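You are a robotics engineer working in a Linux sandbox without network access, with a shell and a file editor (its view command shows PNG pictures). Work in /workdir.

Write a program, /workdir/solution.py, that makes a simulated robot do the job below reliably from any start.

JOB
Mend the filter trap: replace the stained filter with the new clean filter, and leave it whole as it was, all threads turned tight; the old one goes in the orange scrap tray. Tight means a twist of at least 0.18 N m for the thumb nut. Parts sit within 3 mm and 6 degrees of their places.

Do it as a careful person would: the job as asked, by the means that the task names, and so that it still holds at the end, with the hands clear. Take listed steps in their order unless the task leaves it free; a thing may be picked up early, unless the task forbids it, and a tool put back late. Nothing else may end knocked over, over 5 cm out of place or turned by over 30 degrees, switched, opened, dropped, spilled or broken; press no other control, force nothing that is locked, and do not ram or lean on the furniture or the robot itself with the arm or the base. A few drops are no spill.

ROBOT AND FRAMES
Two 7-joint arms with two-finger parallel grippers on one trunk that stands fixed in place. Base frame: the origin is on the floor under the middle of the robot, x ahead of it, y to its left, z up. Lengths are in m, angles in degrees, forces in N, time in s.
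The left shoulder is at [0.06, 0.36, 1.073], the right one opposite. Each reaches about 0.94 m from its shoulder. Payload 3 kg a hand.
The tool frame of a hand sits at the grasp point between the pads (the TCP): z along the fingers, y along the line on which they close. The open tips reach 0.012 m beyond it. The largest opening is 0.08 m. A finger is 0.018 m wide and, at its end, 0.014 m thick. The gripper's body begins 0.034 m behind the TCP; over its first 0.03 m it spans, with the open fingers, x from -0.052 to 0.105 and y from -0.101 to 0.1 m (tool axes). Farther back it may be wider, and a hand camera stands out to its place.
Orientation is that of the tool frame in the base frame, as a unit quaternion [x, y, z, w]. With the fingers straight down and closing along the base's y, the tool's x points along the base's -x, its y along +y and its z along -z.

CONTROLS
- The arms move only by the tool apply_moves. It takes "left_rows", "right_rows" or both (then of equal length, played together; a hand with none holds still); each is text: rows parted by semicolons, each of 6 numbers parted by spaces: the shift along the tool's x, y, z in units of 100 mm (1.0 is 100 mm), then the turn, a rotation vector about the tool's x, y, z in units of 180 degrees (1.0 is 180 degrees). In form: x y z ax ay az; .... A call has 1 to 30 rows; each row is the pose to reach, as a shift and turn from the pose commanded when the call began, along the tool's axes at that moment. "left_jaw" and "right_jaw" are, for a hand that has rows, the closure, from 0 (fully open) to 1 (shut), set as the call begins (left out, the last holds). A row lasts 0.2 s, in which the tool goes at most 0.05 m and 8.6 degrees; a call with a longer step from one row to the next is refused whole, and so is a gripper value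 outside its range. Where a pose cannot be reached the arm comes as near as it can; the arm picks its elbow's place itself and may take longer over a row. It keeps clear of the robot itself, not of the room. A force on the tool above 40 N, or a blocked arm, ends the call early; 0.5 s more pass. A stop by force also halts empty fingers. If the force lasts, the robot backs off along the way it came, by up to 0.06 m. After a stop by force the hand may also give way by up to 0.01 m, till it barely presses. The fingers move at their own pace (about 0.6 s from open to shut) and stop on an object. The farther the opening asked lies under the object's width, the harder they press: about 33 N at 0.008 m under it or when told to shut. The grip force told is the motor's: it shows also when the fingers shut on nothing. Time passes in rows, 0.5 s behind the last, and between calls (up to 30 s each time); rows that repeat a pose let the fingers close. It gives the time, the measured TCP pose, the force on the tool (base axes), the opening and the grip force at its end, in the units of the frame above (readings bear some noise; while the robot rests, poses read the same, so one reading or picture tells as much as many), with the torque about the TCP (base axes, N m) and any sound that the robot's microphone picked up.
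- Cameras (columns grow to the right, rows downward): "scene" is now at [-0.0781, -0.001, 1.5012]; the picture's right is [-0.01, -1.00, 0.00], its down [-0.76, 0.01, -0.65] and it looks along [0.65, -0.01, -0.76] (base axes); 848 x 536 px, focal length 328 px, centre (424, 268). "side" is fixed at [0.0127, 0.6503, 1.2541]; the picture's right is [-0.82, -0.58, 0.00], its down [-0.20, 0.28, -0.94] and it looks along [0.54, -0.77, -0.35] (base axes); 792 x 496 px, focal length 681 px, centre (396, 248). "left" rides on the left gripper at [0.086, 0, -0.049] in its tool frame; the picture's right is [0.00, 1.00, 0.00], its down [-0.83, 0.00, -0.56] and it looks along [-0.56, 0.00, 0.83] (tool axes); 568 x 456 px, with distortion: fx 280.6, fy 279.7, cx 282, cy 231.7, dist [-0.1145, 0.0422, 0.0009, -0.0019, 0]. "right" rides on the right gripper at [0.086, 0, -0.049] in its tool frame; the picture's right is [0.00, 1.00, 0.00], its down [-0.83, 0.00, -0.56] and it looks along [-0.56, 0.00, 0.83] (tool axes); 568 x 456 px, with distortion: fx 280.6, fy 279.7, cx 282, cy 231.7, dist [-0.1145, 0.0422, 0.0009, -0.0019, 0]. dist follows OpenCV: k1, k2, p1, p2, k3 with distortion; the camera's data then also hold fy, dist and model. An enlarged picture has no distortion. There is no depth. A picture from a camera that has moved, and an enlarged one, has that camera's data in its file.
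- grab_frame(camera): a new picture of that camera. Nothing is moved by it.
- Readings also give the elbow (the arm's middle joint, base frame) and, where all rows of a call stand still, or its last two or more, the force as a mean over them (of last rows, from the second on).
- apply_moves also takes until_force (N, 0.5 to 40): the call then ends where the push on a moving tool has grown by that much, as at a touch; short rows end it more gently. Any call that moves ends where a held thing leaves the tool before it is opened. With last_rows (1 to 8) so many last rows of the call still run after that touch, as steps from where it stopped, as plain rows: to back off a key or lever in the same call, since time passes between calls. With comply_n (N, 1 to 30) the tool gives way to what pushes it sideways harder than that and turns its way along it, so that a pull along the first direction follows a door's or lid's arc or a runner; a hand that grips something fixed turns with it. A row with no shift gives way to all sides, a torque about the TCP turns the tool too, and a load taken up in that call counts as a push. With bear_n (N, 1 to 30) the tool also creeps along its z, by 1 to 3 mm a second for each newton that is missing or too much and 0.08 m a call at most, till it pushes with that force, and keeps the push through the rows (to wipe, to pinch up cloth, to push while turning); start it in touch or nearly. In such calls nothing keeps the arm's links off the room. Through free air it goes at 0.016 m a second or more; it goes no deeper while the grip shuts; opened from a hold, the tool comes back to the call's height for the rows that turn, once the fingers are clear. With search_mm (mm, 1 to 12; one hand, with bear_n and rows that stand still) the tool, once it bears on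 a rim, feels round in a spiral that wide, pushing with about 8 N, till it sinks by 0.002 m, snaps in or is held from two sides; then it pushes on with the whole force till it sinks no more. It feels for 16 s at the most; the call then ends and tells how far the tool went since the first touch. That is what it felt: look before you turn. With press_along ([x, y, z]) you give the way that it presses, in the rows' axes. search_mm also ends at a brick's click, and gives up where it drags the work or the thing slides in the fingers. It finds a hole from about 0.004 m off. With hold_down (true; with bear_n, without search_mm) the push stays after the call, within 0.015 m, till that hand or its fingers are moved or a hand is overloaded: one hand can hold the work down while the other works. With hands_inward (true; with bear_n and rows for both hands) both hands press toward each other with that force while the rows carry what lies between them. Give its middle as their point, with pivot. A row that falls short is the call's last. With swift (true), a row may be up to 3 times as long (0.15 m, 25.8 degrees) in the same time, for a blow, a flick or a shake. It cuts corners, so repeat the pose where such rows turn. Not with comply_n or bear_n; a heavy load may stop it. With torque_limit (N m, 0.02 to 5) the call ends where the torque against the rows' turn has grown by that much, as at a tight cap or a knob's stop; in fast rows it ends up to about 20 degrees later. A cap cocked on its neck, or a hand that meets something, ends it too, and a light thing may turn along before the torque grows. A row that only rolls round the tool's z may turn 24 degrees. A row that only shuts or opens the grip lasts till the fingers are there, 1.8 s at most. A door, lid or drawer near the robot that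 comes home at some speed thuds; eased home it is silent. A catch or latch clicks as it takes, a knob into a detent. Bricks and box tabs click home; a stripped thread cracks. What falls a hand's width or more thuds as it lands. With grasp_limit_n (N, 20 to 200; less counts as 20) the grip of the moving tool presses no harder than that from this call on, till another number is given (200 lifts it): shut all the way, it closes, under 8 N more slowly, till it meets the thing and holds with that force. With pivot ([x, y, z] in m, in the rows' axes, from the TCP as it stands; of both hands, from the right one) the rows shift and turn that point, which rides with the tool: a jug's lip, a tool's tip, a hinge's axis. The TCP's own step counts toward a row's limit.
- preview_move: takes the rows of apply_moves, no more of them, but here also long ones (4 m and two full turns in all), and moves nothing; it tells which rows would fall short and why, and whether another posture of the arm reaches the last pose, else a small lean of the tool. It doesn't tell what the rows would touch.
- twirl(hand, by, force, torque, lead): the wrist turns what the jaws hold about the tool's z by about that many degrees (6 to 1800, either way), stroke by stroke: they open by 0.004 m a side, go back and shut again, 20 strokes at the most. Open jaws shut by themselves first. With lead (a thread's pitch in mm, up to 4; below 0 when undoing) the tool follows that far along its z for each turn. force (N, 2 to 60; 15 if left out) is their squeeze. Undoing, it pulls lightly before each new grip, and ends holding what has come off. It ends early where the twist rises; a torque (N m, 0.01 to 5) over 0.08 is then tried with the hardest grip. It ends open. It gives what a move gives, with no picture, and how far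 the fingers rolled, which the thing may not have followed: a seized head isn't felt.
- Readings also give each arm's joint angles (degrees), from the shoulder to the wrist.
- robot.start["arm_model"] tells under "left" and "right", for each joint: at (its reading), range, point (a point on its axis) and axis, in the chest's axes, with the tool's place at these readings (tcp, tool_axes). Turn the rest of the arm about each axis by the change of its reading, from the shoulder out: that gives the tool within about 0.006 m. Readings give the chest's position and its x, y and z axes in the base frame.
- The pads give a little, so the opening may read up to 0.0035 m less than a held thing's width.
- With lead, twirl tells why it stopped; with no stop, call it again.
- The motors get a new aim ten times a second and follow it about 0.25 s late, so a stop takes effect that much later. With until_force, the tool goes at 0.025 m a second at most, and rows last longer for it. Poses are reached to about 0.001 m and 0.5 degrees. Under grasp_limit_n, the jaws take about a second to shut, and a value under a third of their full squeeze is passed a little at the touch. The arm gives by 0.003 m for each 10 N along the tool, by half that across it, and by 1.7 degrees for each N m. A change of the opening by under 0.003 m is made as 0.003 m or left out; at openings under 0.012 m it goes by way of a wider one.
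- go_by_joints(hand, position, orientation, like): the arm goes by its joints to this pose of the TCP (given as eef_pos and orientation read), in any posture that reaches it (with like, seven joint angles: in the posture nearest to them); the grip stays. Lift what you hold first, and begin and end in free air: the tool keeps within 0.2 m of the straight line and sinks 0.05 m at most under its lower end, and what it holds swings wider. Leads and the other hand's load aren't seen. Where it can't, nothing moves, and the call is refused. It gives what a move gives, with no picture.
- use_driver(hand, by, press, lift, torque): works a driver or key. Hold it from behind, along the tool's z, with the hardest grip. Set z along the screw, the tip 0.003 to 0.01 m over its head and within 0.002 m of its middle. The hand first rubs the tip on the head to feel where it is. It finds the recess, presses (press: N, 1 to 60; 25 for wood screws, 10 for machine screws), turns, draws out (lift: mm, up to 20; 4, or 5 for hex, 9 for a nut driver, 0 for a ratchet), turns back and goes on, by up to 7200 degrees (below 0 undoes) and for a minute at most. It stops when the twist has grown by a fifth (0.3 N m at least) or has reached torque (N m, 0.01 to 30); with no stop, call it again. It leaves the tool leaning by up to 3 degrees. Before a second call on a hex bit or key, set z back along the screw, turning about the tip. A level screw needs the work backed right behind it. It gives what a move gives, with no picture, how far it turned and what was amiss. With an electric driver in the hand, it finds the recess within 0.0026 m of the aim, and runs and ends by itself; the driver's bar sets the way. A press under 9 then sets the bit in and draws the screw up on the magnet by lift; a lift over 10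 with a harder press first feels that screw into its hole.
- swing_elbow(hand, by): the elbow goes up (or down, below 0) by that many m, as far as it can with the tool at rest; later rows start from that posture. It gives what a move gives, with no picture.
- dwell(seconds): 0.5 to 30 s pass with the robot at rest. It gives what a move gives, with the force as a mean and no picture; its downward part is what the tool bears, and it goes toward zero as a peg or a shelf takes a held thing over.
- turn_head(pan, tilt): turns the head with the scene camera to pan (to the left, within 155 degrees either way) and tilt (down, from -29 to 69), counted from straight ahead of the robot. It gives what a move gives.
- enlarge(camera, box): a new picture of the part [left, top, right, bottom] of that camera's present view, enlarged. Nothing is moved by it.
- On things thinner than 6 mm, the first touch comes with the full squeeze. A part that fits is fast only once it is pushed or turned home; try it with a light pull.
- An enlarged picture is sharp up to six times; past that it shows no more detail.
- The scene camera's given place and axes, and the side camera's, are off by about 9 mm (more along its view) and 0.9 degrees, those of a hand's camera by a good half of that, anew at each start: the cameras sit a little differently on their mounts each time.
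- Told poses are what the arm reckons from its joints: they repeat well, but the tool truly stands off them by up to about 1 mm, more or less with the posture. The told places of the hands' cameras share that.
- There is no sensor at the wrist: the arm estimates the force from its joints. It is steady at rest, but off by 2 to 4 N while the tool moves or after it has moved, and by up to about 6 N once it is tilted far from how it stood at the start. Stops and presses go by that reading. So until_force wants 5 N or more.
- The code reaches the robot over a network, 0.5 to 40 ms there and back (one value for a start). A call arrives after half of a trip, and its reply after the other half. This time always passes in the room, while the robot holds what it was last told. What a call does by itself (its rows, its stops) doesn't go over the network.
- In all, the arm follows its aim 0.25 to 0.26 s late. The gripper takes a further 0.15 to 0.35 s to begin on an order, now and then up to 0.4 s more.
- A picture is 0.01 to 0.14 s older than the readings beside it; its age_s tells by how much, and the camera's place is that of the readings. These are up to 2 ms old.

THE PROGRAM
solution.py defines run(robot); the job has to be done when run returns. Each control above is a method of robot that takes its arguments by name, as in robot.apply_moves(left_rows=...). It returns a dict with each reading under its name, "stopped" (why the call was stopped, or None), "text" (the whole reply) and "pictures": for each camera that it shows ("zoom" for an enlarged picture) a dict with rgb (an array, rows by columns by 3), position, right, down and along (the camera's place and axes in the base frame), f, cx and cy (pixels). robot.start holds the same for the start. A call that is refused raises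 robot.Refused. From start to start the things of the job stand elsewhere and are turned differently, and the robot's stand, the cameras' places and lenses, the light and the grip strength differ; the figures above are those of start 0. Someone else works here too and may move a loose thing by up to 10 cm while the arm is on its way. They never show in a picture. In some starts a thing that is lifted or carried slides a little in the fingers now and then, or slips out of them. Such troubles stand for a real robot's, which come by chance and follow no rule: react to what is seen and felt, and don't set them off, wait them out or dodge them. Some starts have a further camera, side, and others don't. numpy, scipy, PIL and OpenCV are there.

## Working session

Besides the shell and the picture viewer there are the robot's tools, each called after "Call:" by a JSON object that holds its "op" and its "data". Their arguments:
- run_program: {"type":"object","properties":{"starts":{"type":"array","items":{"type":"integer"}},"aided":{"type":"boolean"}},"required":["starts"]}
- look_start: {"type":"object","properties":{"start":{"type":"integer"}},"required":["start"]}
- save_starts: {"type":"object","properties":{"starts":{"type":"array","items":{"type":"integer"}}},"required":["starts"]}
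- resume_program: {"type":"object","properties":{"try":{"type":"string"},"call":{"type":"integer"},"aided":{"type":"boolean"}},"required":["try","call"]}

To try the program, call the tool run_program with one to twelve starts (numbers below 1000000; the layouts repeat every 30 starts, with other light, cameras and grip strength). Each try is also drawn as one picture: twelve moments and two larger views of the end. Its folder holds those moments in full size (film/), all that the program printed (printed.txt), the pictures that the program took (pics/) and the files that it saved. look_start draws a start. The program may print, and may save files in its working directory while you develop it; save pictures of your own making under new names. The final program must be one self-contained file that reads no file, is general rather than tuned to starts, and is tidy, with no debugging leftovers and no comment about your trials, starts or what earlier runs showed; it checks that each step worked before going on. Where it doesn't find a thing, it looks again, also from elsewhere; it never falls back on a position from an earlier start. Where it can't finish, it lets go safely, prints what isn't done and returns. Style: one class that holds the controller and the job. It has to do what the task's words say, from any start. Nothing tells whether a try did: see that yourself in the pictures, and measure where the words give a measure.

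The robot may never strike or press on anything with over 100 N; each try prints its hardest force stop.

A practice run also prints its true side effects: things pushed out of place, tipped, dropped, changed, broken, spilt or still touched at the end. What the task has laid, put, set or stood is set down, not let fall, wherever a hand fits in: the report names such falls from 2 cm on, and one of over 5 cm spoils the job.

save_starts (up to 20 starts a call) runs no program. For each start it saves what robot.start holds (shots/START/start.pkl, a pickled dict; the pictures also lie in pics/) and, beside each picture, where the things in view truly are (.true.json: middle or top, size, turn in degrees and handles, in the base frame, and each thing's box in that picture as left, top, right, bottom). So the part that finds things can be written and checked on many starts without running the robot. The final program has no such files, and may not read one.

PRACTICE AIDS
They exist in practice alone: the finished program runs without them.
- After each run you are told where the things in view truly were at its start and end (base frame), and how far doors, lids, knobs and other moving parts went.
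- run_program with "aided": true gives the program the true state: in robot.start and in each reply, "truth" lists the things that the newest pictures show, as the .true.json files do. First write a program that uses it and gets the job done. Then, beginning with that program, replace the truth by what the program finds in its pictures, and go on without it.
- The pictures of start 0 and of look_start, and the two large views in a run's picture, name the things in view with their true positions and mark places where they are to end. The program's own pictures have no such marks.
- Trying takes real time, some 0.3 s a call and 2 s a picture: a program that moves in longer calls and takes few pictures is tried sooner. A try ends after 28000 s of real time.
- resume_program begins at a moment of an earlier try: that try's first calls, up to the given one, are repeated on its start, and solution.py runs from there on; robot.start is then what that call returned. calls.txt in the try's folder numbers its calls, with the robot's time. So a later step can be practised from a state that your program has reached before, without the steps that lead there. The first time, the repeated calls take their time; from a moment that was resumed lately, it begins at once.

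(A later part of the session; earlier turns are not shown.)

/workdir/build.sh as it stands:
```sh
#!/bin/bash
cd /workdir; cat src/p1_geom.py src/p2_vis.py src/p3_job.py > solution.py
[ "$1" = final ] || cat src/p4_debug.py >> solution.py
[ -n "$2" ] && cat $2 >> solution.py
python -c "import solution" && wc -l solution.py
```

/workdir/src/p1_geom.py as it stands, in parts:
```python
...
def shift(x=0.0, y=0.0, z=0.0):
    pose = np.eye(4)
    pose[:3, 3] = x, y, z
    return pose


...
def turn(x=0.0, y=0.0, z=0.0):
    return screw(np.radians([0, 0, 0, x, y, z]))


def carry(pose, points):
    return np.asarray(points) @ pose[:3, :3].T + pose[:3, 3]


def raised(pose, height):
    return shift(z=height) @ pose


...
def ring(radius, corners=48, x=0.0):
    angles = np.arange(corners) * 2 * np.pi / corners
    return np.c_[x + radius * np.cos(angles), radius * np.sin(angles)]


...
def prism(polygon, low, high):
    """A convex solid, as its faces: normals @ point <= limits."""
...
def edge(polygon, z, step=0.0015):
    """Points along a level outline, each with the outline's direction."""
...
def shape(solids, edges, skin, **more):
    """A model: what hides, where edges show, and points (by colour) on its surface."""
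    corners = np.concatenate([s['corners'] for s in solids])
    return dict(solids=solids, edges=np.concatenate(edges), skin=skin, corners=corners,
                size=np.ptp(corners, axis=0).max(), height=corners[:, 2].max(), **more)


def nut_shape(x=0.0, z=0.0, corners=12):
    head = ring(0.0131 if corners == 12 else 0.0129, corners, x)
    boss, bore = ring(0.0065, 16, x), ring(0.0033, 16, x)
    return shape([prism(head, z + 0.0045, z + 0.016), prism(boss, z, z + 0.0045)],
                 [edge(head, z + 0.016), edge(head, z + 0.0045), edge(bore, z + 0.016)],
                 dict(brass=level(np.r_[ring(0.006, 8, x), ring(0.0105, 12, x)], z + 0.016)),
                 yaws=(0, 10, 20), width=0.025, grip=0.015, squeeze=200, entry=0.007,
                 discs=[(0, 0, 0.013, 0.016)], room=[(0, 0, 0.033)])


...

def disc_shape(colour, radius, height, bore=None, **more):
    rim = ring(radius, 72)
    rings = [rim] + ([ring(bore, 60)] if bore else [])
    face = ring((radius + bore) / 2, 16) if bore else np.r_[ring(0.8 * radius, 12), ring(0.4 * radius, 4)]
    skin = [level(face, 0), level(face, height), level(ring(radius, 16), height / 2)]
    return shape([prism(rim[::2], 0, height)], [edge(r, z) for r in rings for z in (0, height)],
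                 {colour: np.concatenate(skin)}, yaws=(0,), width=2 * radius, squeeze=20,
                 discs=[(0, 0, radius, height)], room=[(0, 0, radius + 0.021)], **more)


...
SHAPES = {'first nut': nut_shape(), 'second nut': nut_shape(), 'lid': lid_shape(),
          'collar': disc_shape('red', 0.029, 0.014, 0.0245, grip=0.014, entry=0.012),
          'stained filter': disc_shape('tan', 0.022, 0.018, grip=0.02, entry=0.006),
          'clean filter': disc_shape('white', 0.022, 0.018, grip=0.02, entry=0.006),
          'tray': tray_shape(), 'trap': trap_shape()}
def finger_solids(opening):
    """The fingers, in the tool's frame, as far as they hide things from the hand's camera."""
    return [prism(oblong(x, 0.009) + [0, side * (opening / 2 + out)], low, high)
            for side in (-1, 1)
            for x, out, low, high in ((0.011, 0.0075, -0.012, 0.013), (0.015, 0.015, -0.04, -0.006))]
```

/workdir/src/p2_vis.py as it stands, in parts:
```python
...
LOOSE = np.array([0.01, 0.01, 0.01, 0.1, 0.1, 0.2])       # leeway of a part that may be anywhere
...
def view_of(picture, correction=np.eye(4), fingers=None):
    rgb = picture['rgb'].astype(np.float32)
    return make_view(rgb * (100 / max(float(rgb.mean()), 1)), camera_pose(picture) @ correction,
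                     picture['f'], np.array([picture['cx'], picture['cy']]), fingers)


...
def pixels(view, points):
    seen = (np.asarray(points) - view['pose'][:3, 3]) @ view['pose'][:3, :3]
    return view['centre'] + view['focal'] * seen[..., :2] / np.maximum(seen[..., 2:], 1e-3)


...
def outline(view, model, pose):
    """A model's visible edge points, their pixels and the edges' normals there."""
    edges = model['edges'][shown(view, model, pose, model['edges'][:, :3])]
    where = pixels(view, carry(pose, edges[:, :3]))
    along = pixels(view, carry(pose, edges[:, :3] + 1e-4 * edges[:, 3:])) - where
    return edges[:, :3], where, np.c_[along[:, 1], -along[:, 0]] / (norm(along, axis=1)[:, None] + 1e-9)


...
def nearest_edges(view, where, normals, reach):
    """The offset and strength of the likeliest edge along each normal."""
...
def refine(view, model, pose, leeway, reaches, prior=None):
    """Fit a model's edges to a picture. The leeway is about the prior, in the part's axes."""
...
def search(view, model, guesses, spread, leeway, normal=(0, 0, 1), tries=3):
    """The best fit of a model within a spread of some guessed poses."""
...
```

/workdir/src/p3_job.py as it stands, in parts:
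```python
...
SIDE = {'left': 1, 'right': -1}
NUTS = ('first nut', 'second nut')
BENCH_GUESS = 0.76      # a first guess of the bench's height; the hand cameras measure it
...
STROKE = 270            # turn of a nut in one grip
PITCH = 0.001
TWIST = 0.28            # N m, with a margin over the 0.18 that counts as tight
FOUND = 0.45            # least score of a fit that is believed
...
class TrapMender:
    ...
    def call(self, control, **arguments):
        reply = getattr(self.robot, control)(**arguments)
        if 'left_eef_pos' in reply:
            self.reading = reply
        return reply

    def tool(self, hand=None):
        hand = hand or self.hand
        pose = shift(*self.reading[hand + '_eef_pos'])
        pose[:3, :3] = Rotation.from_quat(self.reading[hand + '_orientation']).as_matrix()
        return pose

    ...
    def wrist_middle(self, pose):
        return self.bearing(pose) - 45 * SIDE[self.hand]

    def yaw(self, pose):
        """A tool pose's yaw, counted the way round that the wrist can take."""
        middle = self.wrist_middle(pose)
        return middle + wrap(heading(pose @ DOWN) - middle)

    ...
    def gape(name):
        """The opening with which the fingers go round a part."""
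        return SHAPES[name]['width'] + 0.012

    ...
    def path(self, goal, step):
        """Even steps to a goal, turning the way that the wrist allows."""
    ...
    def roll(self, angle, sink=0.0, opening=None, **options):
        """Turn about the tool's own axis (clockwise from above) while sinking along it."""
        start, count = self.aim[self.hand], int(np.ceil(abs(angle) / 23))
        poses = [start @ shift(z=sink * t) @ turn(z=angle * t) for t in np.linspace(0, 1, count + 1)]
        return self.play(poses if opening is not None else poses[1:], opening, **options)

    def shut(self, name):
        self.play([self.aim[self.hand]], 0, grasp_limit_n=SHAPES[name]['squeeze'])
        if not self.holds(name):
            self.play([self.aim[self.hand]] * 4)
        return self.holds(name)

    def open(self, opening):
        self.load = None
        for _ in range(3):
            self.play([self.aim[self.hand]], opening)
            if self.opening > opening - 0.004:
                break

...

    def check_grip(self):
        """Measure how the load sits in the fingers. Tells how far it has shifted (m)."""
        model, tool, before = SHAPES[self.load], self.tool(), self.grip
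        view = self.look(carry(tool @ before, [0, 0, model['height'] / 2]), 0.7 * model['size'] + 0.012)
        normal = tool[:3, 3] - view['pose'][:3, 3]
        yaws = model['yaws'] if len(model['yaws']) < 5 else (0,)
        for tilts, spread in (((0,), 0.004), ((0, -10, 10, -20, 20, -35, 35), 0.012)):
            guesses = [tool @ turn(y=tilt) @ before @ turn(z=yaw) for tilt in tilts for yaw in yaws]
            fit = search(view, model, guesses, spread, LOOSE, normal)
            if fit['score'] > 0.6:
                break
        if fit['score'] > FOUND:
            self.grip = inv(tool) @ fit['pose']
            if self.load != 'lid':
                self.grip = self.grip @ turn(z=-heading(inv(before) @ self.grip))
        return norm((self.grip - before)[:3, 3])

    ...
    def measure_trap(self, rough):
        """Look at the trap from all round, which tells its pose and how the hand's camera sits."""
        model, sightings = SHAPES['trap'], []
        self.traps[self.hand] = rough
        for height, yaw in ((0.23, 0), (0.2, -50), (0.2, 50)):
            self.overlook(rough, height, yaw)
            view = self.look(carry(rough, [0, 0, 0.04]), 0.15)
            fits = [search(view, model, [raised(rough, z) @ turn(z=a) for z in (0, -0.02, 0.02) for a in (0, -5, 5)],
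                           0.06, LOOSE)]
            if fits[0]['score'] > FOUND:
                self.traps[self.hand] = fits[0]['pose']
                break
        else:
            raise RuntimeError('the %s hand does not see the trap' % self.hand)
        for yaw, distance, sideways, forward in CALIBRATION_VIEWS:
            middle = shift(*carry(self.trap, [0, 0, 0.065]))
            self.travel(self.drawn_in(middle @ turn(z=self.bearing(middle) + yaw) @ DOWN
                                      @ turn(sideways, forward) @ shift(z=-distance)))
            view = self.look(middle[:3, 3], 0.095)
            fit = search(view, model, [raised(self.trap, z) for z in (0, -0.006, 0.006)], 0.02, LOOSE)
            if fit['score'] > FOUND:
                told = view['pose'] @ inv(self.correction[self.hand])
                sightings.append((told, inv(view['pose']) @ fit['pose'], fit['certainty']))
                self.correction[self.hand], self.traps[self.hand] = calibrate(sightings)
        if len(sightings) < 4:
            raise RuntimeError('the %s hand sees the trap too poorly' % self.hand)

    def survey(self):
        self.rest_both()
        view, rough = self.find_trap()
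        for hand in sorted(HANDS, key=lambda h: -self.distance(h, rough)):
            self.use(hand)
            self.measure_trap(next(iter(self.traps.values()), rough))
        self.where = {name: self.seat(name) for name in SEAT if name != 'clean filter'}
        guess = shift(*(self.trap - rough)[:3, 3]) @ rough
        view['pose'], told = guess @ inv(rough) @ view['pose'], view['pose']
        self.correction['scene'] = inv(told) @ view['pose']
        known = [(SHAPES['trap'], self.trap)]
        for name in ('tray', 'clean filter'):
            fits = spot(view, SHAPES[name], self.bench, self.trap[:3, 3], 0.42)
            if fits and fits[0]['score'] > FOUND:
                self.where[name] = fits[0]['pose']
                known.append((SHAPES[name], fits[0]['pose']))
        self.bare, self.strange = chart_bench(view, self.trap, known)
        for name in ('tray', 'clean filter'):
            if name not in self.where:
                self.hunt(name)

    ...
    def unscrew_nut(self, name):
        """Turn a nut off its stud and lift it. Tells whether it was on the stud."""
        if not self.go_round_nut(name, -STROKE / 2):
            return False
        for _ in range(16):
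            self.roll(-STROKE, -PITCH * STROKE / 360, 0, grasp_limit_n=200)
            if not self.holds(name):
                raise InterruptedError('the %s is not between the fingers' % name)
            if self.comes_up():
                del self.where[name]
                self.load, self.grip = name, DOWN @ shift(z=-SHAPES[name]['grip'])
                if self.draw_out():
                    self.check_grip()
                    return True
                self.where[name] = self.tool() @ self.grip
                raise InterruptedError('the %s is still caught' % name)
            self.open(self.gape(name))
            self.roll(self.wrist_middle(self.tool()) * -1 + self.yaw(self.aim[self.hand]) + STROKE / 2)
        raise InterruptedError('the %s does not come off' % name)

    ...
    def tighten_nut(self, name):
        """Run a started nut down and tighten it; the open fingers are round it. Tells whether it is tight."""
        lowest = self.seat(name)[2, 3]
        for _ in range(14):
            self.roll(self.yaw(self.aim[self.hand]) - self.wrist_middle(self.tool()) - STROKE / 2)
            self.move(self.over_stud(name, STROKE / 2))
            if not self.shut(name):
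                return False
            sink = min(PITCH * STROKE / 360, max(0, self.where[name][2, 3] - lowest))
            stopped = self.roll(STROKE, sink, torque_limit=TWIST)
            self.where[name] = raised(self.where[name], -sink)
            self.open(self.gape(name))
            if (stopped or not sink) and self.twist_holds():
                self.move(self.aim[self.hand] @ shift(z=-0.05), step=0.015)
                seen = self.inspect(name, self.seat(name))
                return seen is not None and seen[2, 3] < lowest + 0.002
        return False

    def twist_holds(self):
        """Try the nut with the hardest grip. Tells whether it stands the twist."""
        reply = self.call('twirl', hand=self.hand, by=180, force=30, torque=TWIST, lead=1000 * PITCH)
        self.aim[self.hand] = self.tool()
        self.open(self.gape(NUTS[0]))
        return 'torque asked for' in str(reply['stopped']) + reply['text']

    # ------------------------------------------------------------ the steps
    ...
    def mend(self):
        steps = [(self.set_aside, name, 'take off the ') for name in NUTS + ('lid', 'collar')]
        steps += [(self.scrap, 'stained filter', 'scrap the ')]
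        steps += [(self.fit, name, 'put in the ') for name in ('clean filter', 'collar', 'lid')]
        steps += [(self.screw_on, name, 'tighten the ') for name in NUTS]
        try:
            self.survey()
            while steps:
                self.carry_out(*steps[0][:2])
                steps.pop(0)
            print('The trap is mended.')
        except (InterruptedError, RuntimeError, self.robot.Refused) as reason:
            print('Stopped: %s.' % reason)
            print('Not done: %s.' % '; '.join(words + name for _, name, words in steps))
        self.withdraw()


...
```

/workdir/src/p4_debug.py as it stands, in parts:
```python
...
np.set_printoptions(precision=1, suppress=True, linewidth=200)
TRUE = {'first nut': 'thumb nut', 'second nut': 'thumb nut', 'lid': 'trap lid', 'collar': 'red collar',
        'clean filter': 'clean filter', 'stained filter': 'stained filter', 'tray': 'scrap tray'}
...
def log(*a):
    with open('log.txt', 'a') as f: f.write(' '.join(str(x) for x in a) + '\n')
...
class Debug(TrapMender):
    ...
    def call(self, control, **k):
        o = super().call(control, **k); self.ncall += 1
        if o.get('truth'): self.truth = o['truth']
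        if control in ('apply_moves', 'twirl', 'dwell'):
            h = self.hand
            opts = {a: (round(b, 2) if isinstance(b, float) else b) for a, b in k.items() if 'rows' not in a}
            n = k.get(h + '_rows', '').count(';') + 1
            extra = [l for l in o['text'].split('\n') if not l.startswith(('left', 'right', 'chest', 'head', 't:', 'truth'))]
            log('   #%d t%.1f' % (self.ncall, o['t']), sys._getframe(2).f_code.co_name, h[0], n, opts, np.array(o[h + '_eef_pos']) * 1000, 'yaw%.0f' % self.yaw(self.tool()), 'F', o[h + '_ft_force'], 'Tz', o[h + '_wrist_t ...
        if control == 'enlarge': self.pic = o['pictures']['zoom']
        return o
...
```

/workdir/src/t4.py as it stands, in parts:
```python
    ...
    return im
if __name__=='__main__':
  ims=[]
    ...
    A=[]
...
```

View /workdir/v/a.png

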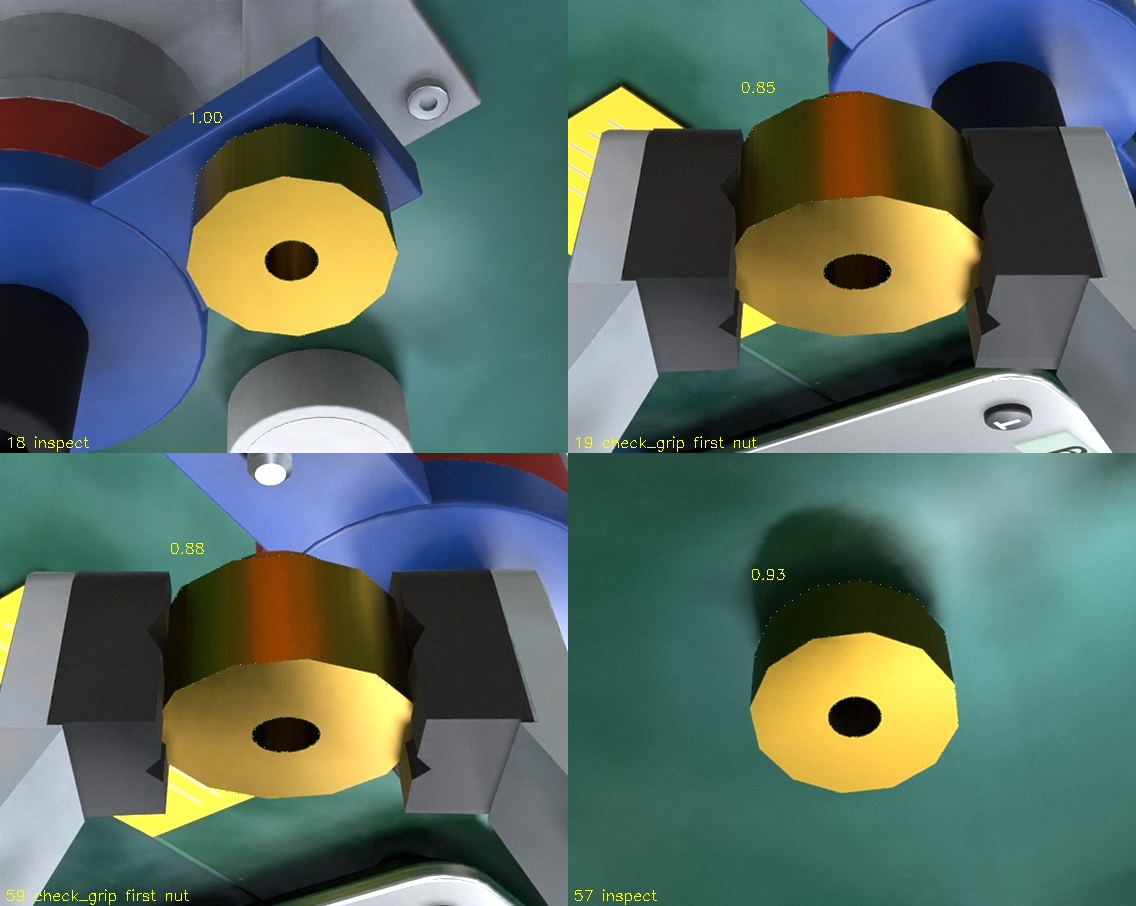

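```bash
cd /workdir/src && cat > t7.py <<'E'
exec(open('t4.py').read().split("if __name__")[0])
def load(f):
    d=pickle.load(open(f,'rb')); pic=dict(d['pic']); pic['rgb']=cv2.imdecode(d['png'],1)
    v=view_of(pic); v['pose']=d['pose']; v['fingers']=d['fingers'] and (d['fingers'][0],finger_solids(d['fingers'][1])); d['v']=v; return d
def nut(R,top,low,bore):
    head=ring(R,12); m=dict(SHAPES['first nut']); m['edges']=np.concatenate([edge(head,top,0.0007),edge(head,low,0.0007),edge(ring(bore,16),top)])
    m['solids']=[prism(head,low,top)]; return m
if __name__=='__main__':
  D=[]
  for f in sorted(glob.glob('../runs/013_start*/view*.pkl')):
    d=pickle.load(open(f,'rb'))
    if 'inspect' in d['tag'] or ('check_grip' in d['tag'] and 'nut' in d['tag']):
        T=[t for t in d['truth'] if t['name']=='thumb nut' and 'centre' in t]
        d=load(f); v=d['v']
        for t in T:
            u=pixels(v,t['centre'])
            if norm(u-[284,226])<90:
                fit=search(v,SHAPES['first nut'],[shift(*t['centre'])@shift(z=-.008)@turn(z=a) for a in (0,10,20)],0.004,LOOSE)
                if fit['score']>.7: D.append((d,t,fit['pose']))
  print(len(D))
  for par in [(0.0131,.016,.0045,.0033),(0.0130,.016,.0045,.0033),(0.0130,.016,.0048,.0033),(0.0130,.016,.0042,.0033),(0.0130,.016,.0048,.0032),(0.0129,.016,.0048,.0032)]:
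    m=nut(*par); E={True:[],False:[]}
    for d,t,p in D:
        v=d['v']; f=refine(v,m,p,LOOSE,(3,2,2,2)); c=carry(f['pose'],[0,0,.008]); tool=v['fingers'][0]
        e=(c-t['centre'])@tool[:3,:3]*1000; ax=np.degrees(f['pose'][:3,2]@tool[:3,:3])[:2]
        pts,w,n=outline(v,m,f['pose']); o,s=nearest_edges(v,w,n,2)
        E['grip' in d['tag']].append(np.r_[e,ax,np.sqrt(np.mean(o[s>3]**2)),f['score']])
    print(par); [print('  ',k,len(e),np.mean(e,0),np.std(e,0)) for k,e in E.items()]
E
python t7.py
```

```text
33
(0.0131, 0.016, 0.0045, 0.0033)
   True 16 [-1.59  0.42  0.76  0.75 -0.01  0.63  0.89] [0.61 0.64 0.58 0.12 0.16 0.05 0.04]
   False 17 [-0.55  0.12  0.59  0.88  0.02  0.52  0.93] [0.79 0.55 0.5  0.45 0.13 0.09 0.05]
(0.013, 0.016, 0.0045, 0.0033)
   True 16 [-1.26  0.41  0.57  0.88 -0.02  0.72  0.85] [0.61 0.63 0.61 0.13 0.15 0.06 0.04]
   False 17 [ 0.12  0.1  -0.17  0.89  0.02  0.62  0.88] [0.79 0.55 0.49 0.46 0.14 0.12 0.07]
(0.013, 0.016, 0.0048, 0.0033)
   True 16 [-0.12  0.39 -0.01  0.41  0.    0.4   0.96] [0.55 0.64 0.63 0.12 0.16 0.04 0.02]
   False 17 [ 0.3   0.09 -0.32  0.74  0.02  0.31  0.97] [0.66 0.55 0.49 0.45 0.12 0.03 0.02]
(0.013, 0.016, 0.0042, 0.0033)
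   True 16 [-1.8   0.43  0.85  1.09 -0.05  0.85  0.7 ] [0.87 0.61 0.67 0.23 0.12 0.1  0.04]
   False 17 [ 0.2   0.1  -0.25  0.77  0.01  0.62  0.78] [0.91 0.55 0.55 0.58 0.13 0.13 0.05]
(0.013, 0.016, 0.0048, 0.0032)
   True 16 [-0.14  0.39  0.    0.42 -0.    0.54  0.91] [0.55 0.64 0.63 0.12 0.16 0.03 0.03]
   False 17 [ 0.3   0.1  -0.33  0.74  0.03  0.39  0.97] [0.67 0.55 0.48 0.44 0.12 0.04 0.02]
(0.0129, 0.016, 0.0048, 0.0032)
   True 16 [ 0.2   0.38 -0.2   0.55 -0.    0.58  0.92] [0.56 0.63 0.66 0.12 0.16 0.03 0.02]
   False 17 [ 0.91  0.08 -1.02  0.83  0.03  0.42  0.97] [0.71 0.54 0.51 0.45 0.13 0.05 0.02]
```

```bash
cd /workdir/src && python - <<'E'
src=open('t7.py').read()
src=src.replace("[(0.0131,.016,.0045,.0033),(0.0130,.016,.0045,.0033),(0.0130,.016,.0048,.0033),(0.0130,.016,.0042,.0033),(0.0130,.016,.0048,.0032),(0.0129,.016,.0048,.0032)]","[(0.0130,.016,.0049,.0033),(0.0130,.016,.005,.0033),(0.0130,.016,.005,.00335),(0.0130,.016,.005,.00325),(0.0130,.016,.0051,.0033),(0.01305,.016,.005,.0033)]")
exec(src)
E
```

```text
33
(0.013, 0.016, 0.0049, 0.0033)
   True 16 [ 0.23  0.39 -0.19  0.26  0.    0.32  0.96] [0.52 0.65 0.63 0.11 0.16 0.04 0.02]
   False 17 [ 0.42  0.09 -0.43  0.63  0.02  0.26  0.97] [0.65 0.55 0.48 0.48 0.12 0.03 0.02]
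(0.013, 0.016, 0.005, 0.0033)
   True 16 [ 0.59  0.38 -0.38  0.1  -0.    0.28  0.96] [0.49 0.65 0.63 0.11 0.17 0.05 0.02]
   False 17 [ 0.55  0.09 -0.55  0.51  0.03  0.23  0.98] [0.67 0.55 0.47 0.47 0.12 0.03 0.02]
(0.013, 0.016, 0.005, 0.00335)
   True 16 [ 0.59  0.38 -0.37  0.1   0.    0.27  0.96] [0.49 0.65 0.63 0.11 0.17 0.04 0.02]
   False 17 [ 0.54  0.09 -0.54  0.51  0.03  0.23  0.97] [0.66 0.55 0.47 0.49 0.11 0.03 0.02]
(0.013, 0.016, 0.005, 0.00325)
   True 16 [ 0.59  0.38 -0.37  0.1   0.    0.36  0.95] [0.49 0.65 0.63 0.11 0.16 0.05 0.03]
   False 17 [ 0.55  0.09 -0.55  0.51  0.02  0.26  0.97] [0.66 0.55 0.48 0.49 0.12 0.03 0.02]
(0.013, 0.016, 0.0051, 0.0033)
   True 16 [ 0.96  0.38 -0.56 -0.06 -0.01  0.3   0.96] [0.47 0.65 0.64 0.11 0.17 0.05 0.02]
   False 17 [ 0.67  0.09 -0.66  0.39  0.03  0.24  0.97] [0.67 0.55 0.48 0.49 0.12 0.04 0.02]
(0.01305, 0.016, 0.005, 0.0033)
   True 16 [ 0.42  0.39 -0.28  0.03 -0.    0.3   0.96] [0.49 0.65 0.62 0.11 0.17 0.05 0.02]
   False 17 [ 0.26  0.1  -0.21  0.46  0.03  0.24  0.97] [0.65 0.55 0.46 0.47 0.11 0.04 0.03]
```

```bash
cd /workdir && python - <<'E'
import cv2,numpy as np
ims=[cv2.imread(f'runs/013_start0/dbg{n:03d}.jpg') for n in (38,39,44,43,34,29)]
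h=min(i.shape[0] for i in ims);w=min(i.shape[1] for i in ims)
ims=[i[:h,:w] for i in ims]
cv2.imwrite('v/a.png',np.vstack([np.hstack(ims[:3]),np.hstack(ims[3:])]))
E
```

```text
(no output)
```

View /workdir/v/a.png

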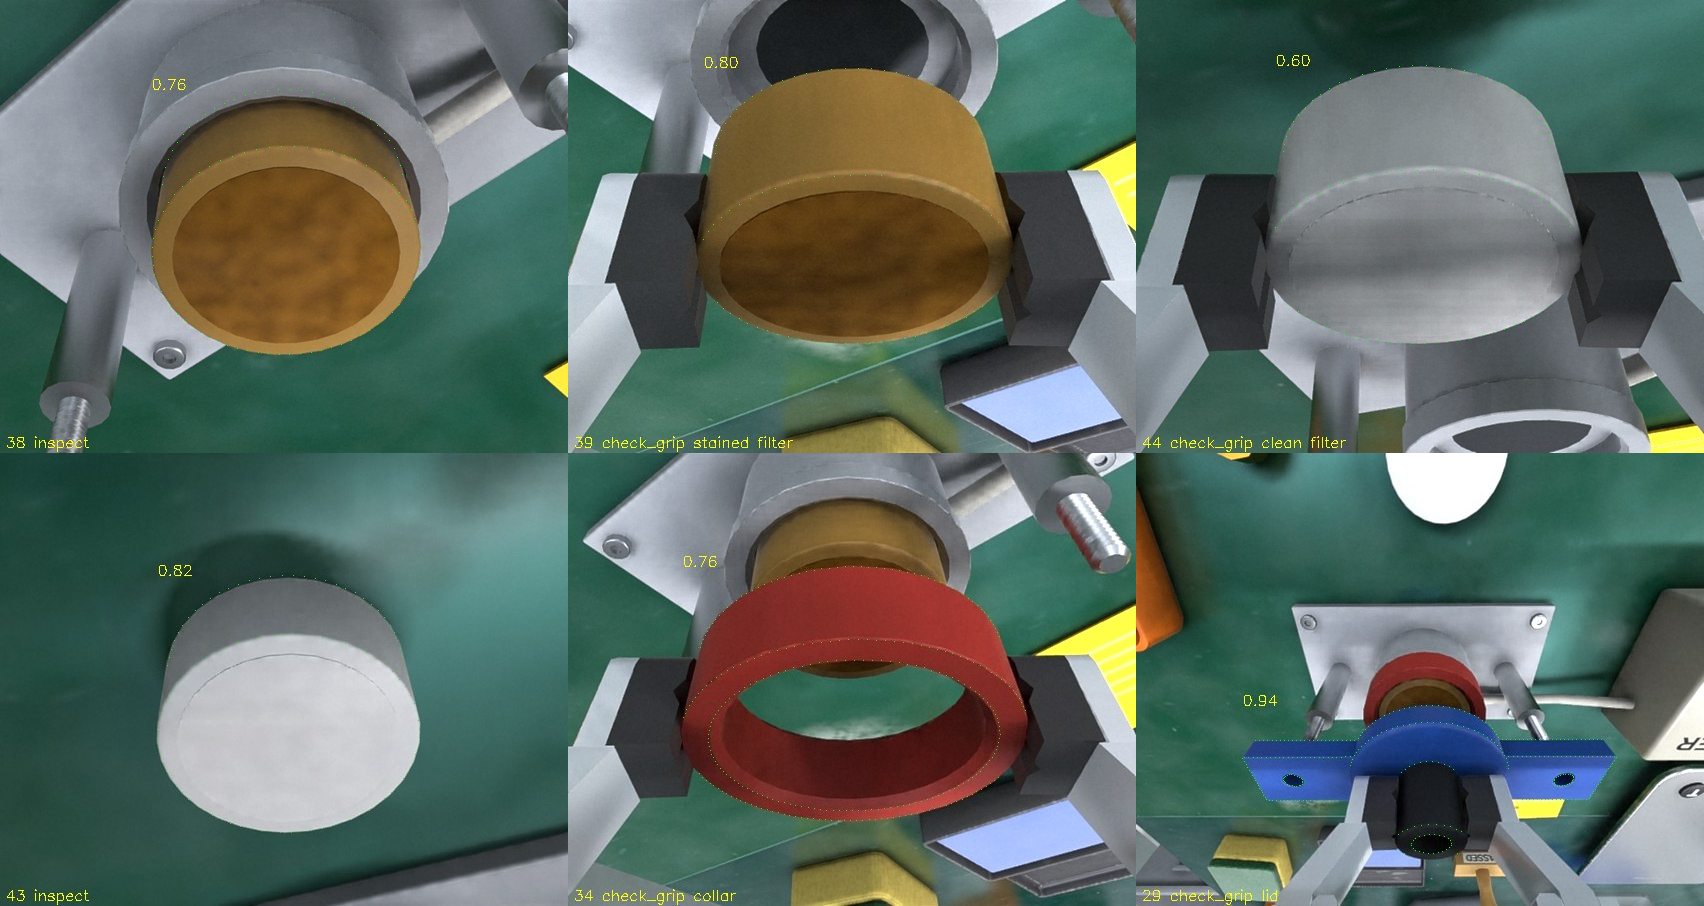

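```bash
cd /workdir/src && cat > t8.py <<'E'
exec(open('t7.py').read().split("if __name__")[0])
def mod(name,R,low,top,bore=None):
    m=dict(SHAPES[name]); rings=[ring(R,72)]+([ring(bore,60)] if bore else [])
    m['edges']=np.concatenate([edge(r,z) for r in rings for z in (low,top)]); m['solids']=[prism(ring(R,36),low,top)]; return m
TRUE={'collar':'red collar','clean filter':'clean filter','stained filter':'stained filter','lid':'trap lid'}
for name,pars in (('stained filter',[(0.022,0,.018),(0.0218,0.0002,.0178),(0.0217,0.0003,.0177),(0.0217,0.0002,.0178)]),('clean filter',[(0.022,0,.018),(0.0218,0.0002,.0178),(0.0217,0.0003,.0177),(0.0217,0.0002,.0178)]),('collar',[(0.029,0,.014,.0245),(0.029,0,.014,.024),(0.029,0,.014,.025),(0.0289,0.0001,.0139,.0245)])):
  D=[]; h=SHAPES[name]['height']/2
  for f in sorted(glob.glob('../runs/013_start*/view*.pkl')):
    d=pickle.load(open(f,'rb'))
    if 'inspect' in d['tag'] or ('check_grip' in d['tag'] and name in d['tag']):
        T=[t for t in d['truth'] if t['name']==TRUE[name] and 'centre' in t]
        d=load(f); v=d['v']
        for t in T:
            u=pixels(v,t['centre'])
            if norm(u-[284,226])<60:
                fit=search(v,SHAPES[name],[shift(*t['centre'])@shift(z=-h)],0.004,LOOSE)
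                if fit['score']>.55: D.append((d,t,fit['pose']))
  for par in pars:
    m=mod(name,*par); E={True:[],False:[]}
    for d,t,p in D:
        v=d['v']; f=refine(v,m,p,LOOSE,(3,2,2,2)); c=carry(f['pose'],[0,0,h]); tool=v['fingers'][0]
        e=(c-t['centre'])@tool[:3,:3]*1000; ax=np.degrees(f['pose'][:3,2]@tool[:3,:3])[:2]
        pts,w,n=outline(v,m,f['pose']); o,s=nearest_edges(v,w,n,2)
        E['grip' in d['tag']].append(np.r_[e,ax,np.sqrt(np.mean(o[s>3]**2)),f['score']])
    print(name,par); [print('  ',k,len(e),np.mean(e,0),np.std(e,0)) for k,e in E.items()]
E
python t8.py
```

```text
Traceback (most recent call last):
  File "/workdir/src/t8.py", line 1, in <module>
    exec(open('t7.py').read().split("if __name__")[0])
    ~~~~^^^^^^^^^^^^^^^^^^^^^^^^^^^^^^^^^^^^^^^^^^^^^^
  File "<string>", line 1
    exec(open('t4.py').read().split("
                                    ^
SyntaxError: unterminated string literal (detected at line 1)
```

```bash
cd /workdir/src && cat > tl.py <<'E'
exec(open('p1_geom.py').read()+open('p2_vis.py').read())
import pickle,sys,time,json,glob
sys.path.insert(0,'..'); from mont import mont
np.set_printoptions(precision=2,suppress=True,linewidth=160)
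def draw(view,fits):
    im=np.clip(view['rgb'],0,255).astype(np.uint8)[...,::-1].copy()
    for m,f in fits:
        _,w,_=outline(view,m,f['pose'])
        for u in w: im[int(round(u[1])),int(round(u[0]))]=(0,255,0) if f['score']>.45 else (0,0,255)
        if len(w): cv2.putText(im,'%.2f'%f['score'],tuple(int(x) for x in w.max(0)),0,.4,(0,255,255),1)
    return im
def load(f):
    d=pickle.load(open(f,'rb')); pic=dict(d['pic']); pic['rgb']=cv2.imdecode(d['png'],1)
    v=view_of(pic); v['pose']=d['pose']; v['fingers']=d['fingers'] and (d['fingers'][0],finger_solids(d['fingers'][1])); d['v']=v; return d
E
sed -i "1s/.*/exec(open('tl.py').read())/" t8.py; python t8.py
```

```text
stained filter (0.022, 0, 0.018)
   True 6 [-1.28 -0.2   0.82  0.41 -0.06  0.73  0.78] [0.84 0.32 0.58 8.28 0.18 0.08 0.03]
   False 7 [-0.22 -0.11  0.84  0.89  0.06  0.59  0.82] [0.37 0.4  0.59 8.38 0.66 0.17 0.12]
stained filter (0.0218, 0.0002, 0.0178)
   True 6 [-0.14 -0.24 -0.1   0.23 -0.12  0.68  0.83] [0.79 0.3  0.6  8.32 0.19 0.07 0.04]
   False 7 [ 0.56 -0.12 -0.35  0.84  0.06  0.54  0.85] [0.39 0.41 0.61 8.31 0.67 0.14 0.13]
stained filter (0.0217, 0.0003, 0.0177)
   True 6 [ 0.45 -0.25 -0.58  0.13 -0.13  0.63  0.85] [0.78 0.29 0.62 8.35 0.18 0.08 0.04]
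   False 7 [ 0.98 -0.12 -0.98  0.81  0.06  0.51  0.86] [0.39 0.41 0.61 8.3  0.7  0.16 0.13]
stained filter (0.0217, 0.0002, 0.0178)
   True 6 [ 0.12 -0.23 -0.27  0.3  -0.1   0.69  0.81] [0.81 0.29 0.63 8.31 0.19 0.05 0.05]
   False 7 [ 0.93 -0.12 -0.83  0.87  0.05  0.55  0.84] [0.38 0.41 0.63 8.33 0.67 0.14 0.13]
clean filter (0.022, 0, 0.018)
   True 4 [-1.05 -0.15  0.62  1.05 -0.95  0.83  0.7 ] [0.63 0.47 0.68 0.68 0.97 0.16 0.05]
   False 6 [-0.11  0.35  0.87  0.48 -0.2   0.59  0.72] [0.61 0.53 0.51 1.06 0.57 0.15 0.07]
clean filter (0.0218, 0.0002, 0.0178)
   True 4 [-0.1  -0.15 -0.14  0.93 -0.9   0.77  0.77] [0.47 0.46 0.5  0.88 1.   0.12 0.02]
   False 6 [ 0.67  0.33 -0.28  0.49 -0.21  0.54  0.71] [0.61 0.53 0.54 1.09 0.56 0.14 0.1 ]
clean filter (0.0217, 0.0003, 0.0177)
   True 4 [ 0.46 -0.17 -0.58  0.85 -0.91  0.74  0.77] [0.5  0.46 0.53 0.85 0.94 0.09 0.03]
   False 6 [ 1.08  0.33 -0.87  0.48 -0.21  0.52  0.73] [0.61 0.54 0.58 1.06 0.58 0.13 0.13]
clean filter (0.0217, 0.0002, 0.0178)
   True 4 [ 0.15 -0.17 -0.3   1.02 -0.92  0.83  0.73] [0.45 0.45 0.55 0.85 0.99 0.14 0.03]
   False 6 [ 1.06  0.33 -0.75  0.49 -0.22  0.57  0.7 ] [0.61 0.54 0.58 1.07 0.56 0.16 0.09]
collar (0.029, 0, 0.014, 0.0245)
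   True 8 [-0.17  0.31  0.38 -0.96 -0.03  0.8   0.75] [0.68 0.57 0.39 0.96 0.18 0.04 0.02]
   False 8 [-0.09  0.55  0.94 -0.7   0.08  0.81  0.71] [0.47 0.53 0.2  0.87 0.15 0.02 0.03]
collar (0.029, 0, 0.014, 0.024)
   True 8 [ 0.06  0.35  0.21 -0.95 -0.06  0.64  0.86] [0.59 0.59 0.29 0.85 0.17 0.02 0.03]
   False 8 [ 0.02  0.55  0.74 -0.75  0.01  0.47  0.93] [0.46 0.52 0.21 0.88 0.15 0.08 0.05]
collar (0.029, 0, 0.014, 0.025)
   True 8 [-0.07  0.34  0.32 -0.93 -0.05  0.82  0.56] [0.62 0.58 0.34 0.92 0.18 0.04 0.01]
   False 8 [-0.05  0.55  0.87 -0.71  0.05  0.48  0.61] [0.46 0.53 0.2  0.88 0.15 0.12 0.02]
collar (0.0289, 0.0001, 0.0139, 0.0245)
   True 8 [ 0.38  0.29  0.02 -1.06 -0.02  0.79  0.69] [0.69 0.59 0.42 0.94 0.2  0.04 0.02]
   False 8 [ 0.28  0.54  0.43 -0.75  0.07  0.78  0.66] [0.46 0.54 0.2  0.88 0.16 0.02 0.02]
```

```bash
cd /workdir && python - <<'E'
import re
p='src/p1_geom.py'; s=open(p).read()
s=s.replace("head = ring(0.0131 if corners == 12 else 0.0129, corners, x)","head = ring(0.01305 if corners == 12 else 0.0129, corners, x)")
s=s.replace("z + 0.0045","z + 0.005")
s=s.replace("def disc_shape(colour, radius, height, bore=None, **more):\n    rim = ring(radius, 72)","def disc_shape(colour, radius, height, bore=None, bevel=0.0, **more):\n    rim, ends = ring(radius - bevel, 72), (bevel, height - bevel)")
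s=s.replace("shape([prism(rim[::2], 0, height)], [edge(r, z) for r in rings for z in (0, height)],","shape([prism(rim[::2], *ends)], [edge(r, z) for r in rings for z in ends],")
s=s.replace("0.014, 0.0245, grip","0.014, bore=0.024, grip").replace("0.022, 0.018, grip=0.02","0.022, 0.018, bevel=0.0002, grip=0.02")
open(p,'w').write(s)
p='src/p3_job.py'; s=open(p).read()
s=s.replace("""            fits = [search(view, model, [raised(rough, z) @ turn(z=a) for z in (0, -0.02, 0.02) for a in (0, -5, 5)],
                           0.06, LOOSE)]
            if fits[0]['score'] > FOUND:
                self.traps[self.hand] = fits[0]['pose']
""","""            guesses = [raised(rough, z) @ turn(z=a) for z in (0, -0.02, 0.02) for a in (0, -5, 5)]
            fit = search(view, model, guesses, 0.06, LOOSE)
            if fit['score'] > FOUND:
                self.traps[self.hand] = fit['pose']
""")
s=s.replace("""        guess = shift(*(self.trap - rough)[:3, 3]) @ rough
        view['pose'], told = guess @ inv(rough) @ view['pose'], view['pose']
        self.correction['scene'] = inv(told) @ view['pose']
""","""        self.correction['scene'] = inv(view['pose']) @ shift(*(self.trap - rough)[:3, 3]) @ view['pose']
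        view['pose'] = view['pose'] @ self.correction['scene']
""")
s=s.replace("""            self.roll(self.wrist_middle(self.tool()) * -1 + self.yaw(self.aim[self.hand]) + STROKE / 2)
""","""            self.roll_back(-STROKE / 2)
""")
s=s.replace("""            self.roll(self.yaw(self.aim[self.hand]) - self.wrist_middle(self.tool()) - STROKE / 2)
""","""            self.roll_back(STROKE / 2)
""")
s=s.replace("""    def shut(self, name):""","""    def roll_back(self, yaw_from_middle):
        aim = self.aim[self.hand]
        self.roll(self.yaw(aim) - self.wrist_middle(aim) - yaw_from_middle)

    def shut(self, name):""")
s=s.replace("for _ in range(14):\n            self.roll_back","for _ in range(20):\n            self.roll_back")
s=s.replace('''        """Try the nut with the hardest grip. Tells whether it stands the twist."""
        reply = self.call('twirl', hand=self.hand, by=180, force=30, torque=TWIST, lead=1000 * PITCH)
        self.aim[self.hand] = self.tool()
        self.open(self.gape(NUTS[0]))
        return 'torque asked for' in str(reply['stopped']) + reply['text']
''','''        """Try the nut with the hardest grip. Tells whether it stands the twist twice running."""
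        for _ in range(2):
            reply = self.call('twirl', hand=self.hand, by=180, force=30, torque=TWIST, lead=1000 * PITCH)
            self.aim[self.hand] = self.tool()
            self.open(self.gape(NUTS[0]))
            if 'torque asked for' not in reply['text']:
                return False
        return True
''')
s=s.replace("TWIST = 0.28 ","TWIST = 0.3  ")
open(p,'w').write(s)
p='src/p4_debug.py'; s=open(p).read()
s=s.replace("        if control == 'enlarge': self.pic","""        if control == 'twirl' and self.truth:
            super().call('enlarge', camera=self.hand, box=[200,150,300,230])
            self.ncall += 1; log('  NUTS', [(t['centre'], t['yaw']) for t in self.reading.get('truth') or [] if t['name'] == 'thumb nut'], [k for k in o if 'roll' in k])
        if control == 'enlarge': self.pic""")
open(p,'w').write(s)
E
sed -i 's/super().call(.enlarge., camera=self.hand, box=\[200,150,300,230\])/oo = super().call("enlarge", camera=self.hand, box=[150,150,420,400])/; s/self.reading.get(.truth.) or \[\] if t/oo.get("truth") or [] if t/' src/p4_debug.py; ./build.sh; grep -n "NUTS'" src/p4_debug.py
```

```text
1359 solution.py
41:            self.ncall += 1; log('  NUTS', [(t['centre'], t['yaw']) for t in oo.get("truth") or [] if t['name'] == 'thumb nut'], [k for k in o if 'roll' in k])
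```

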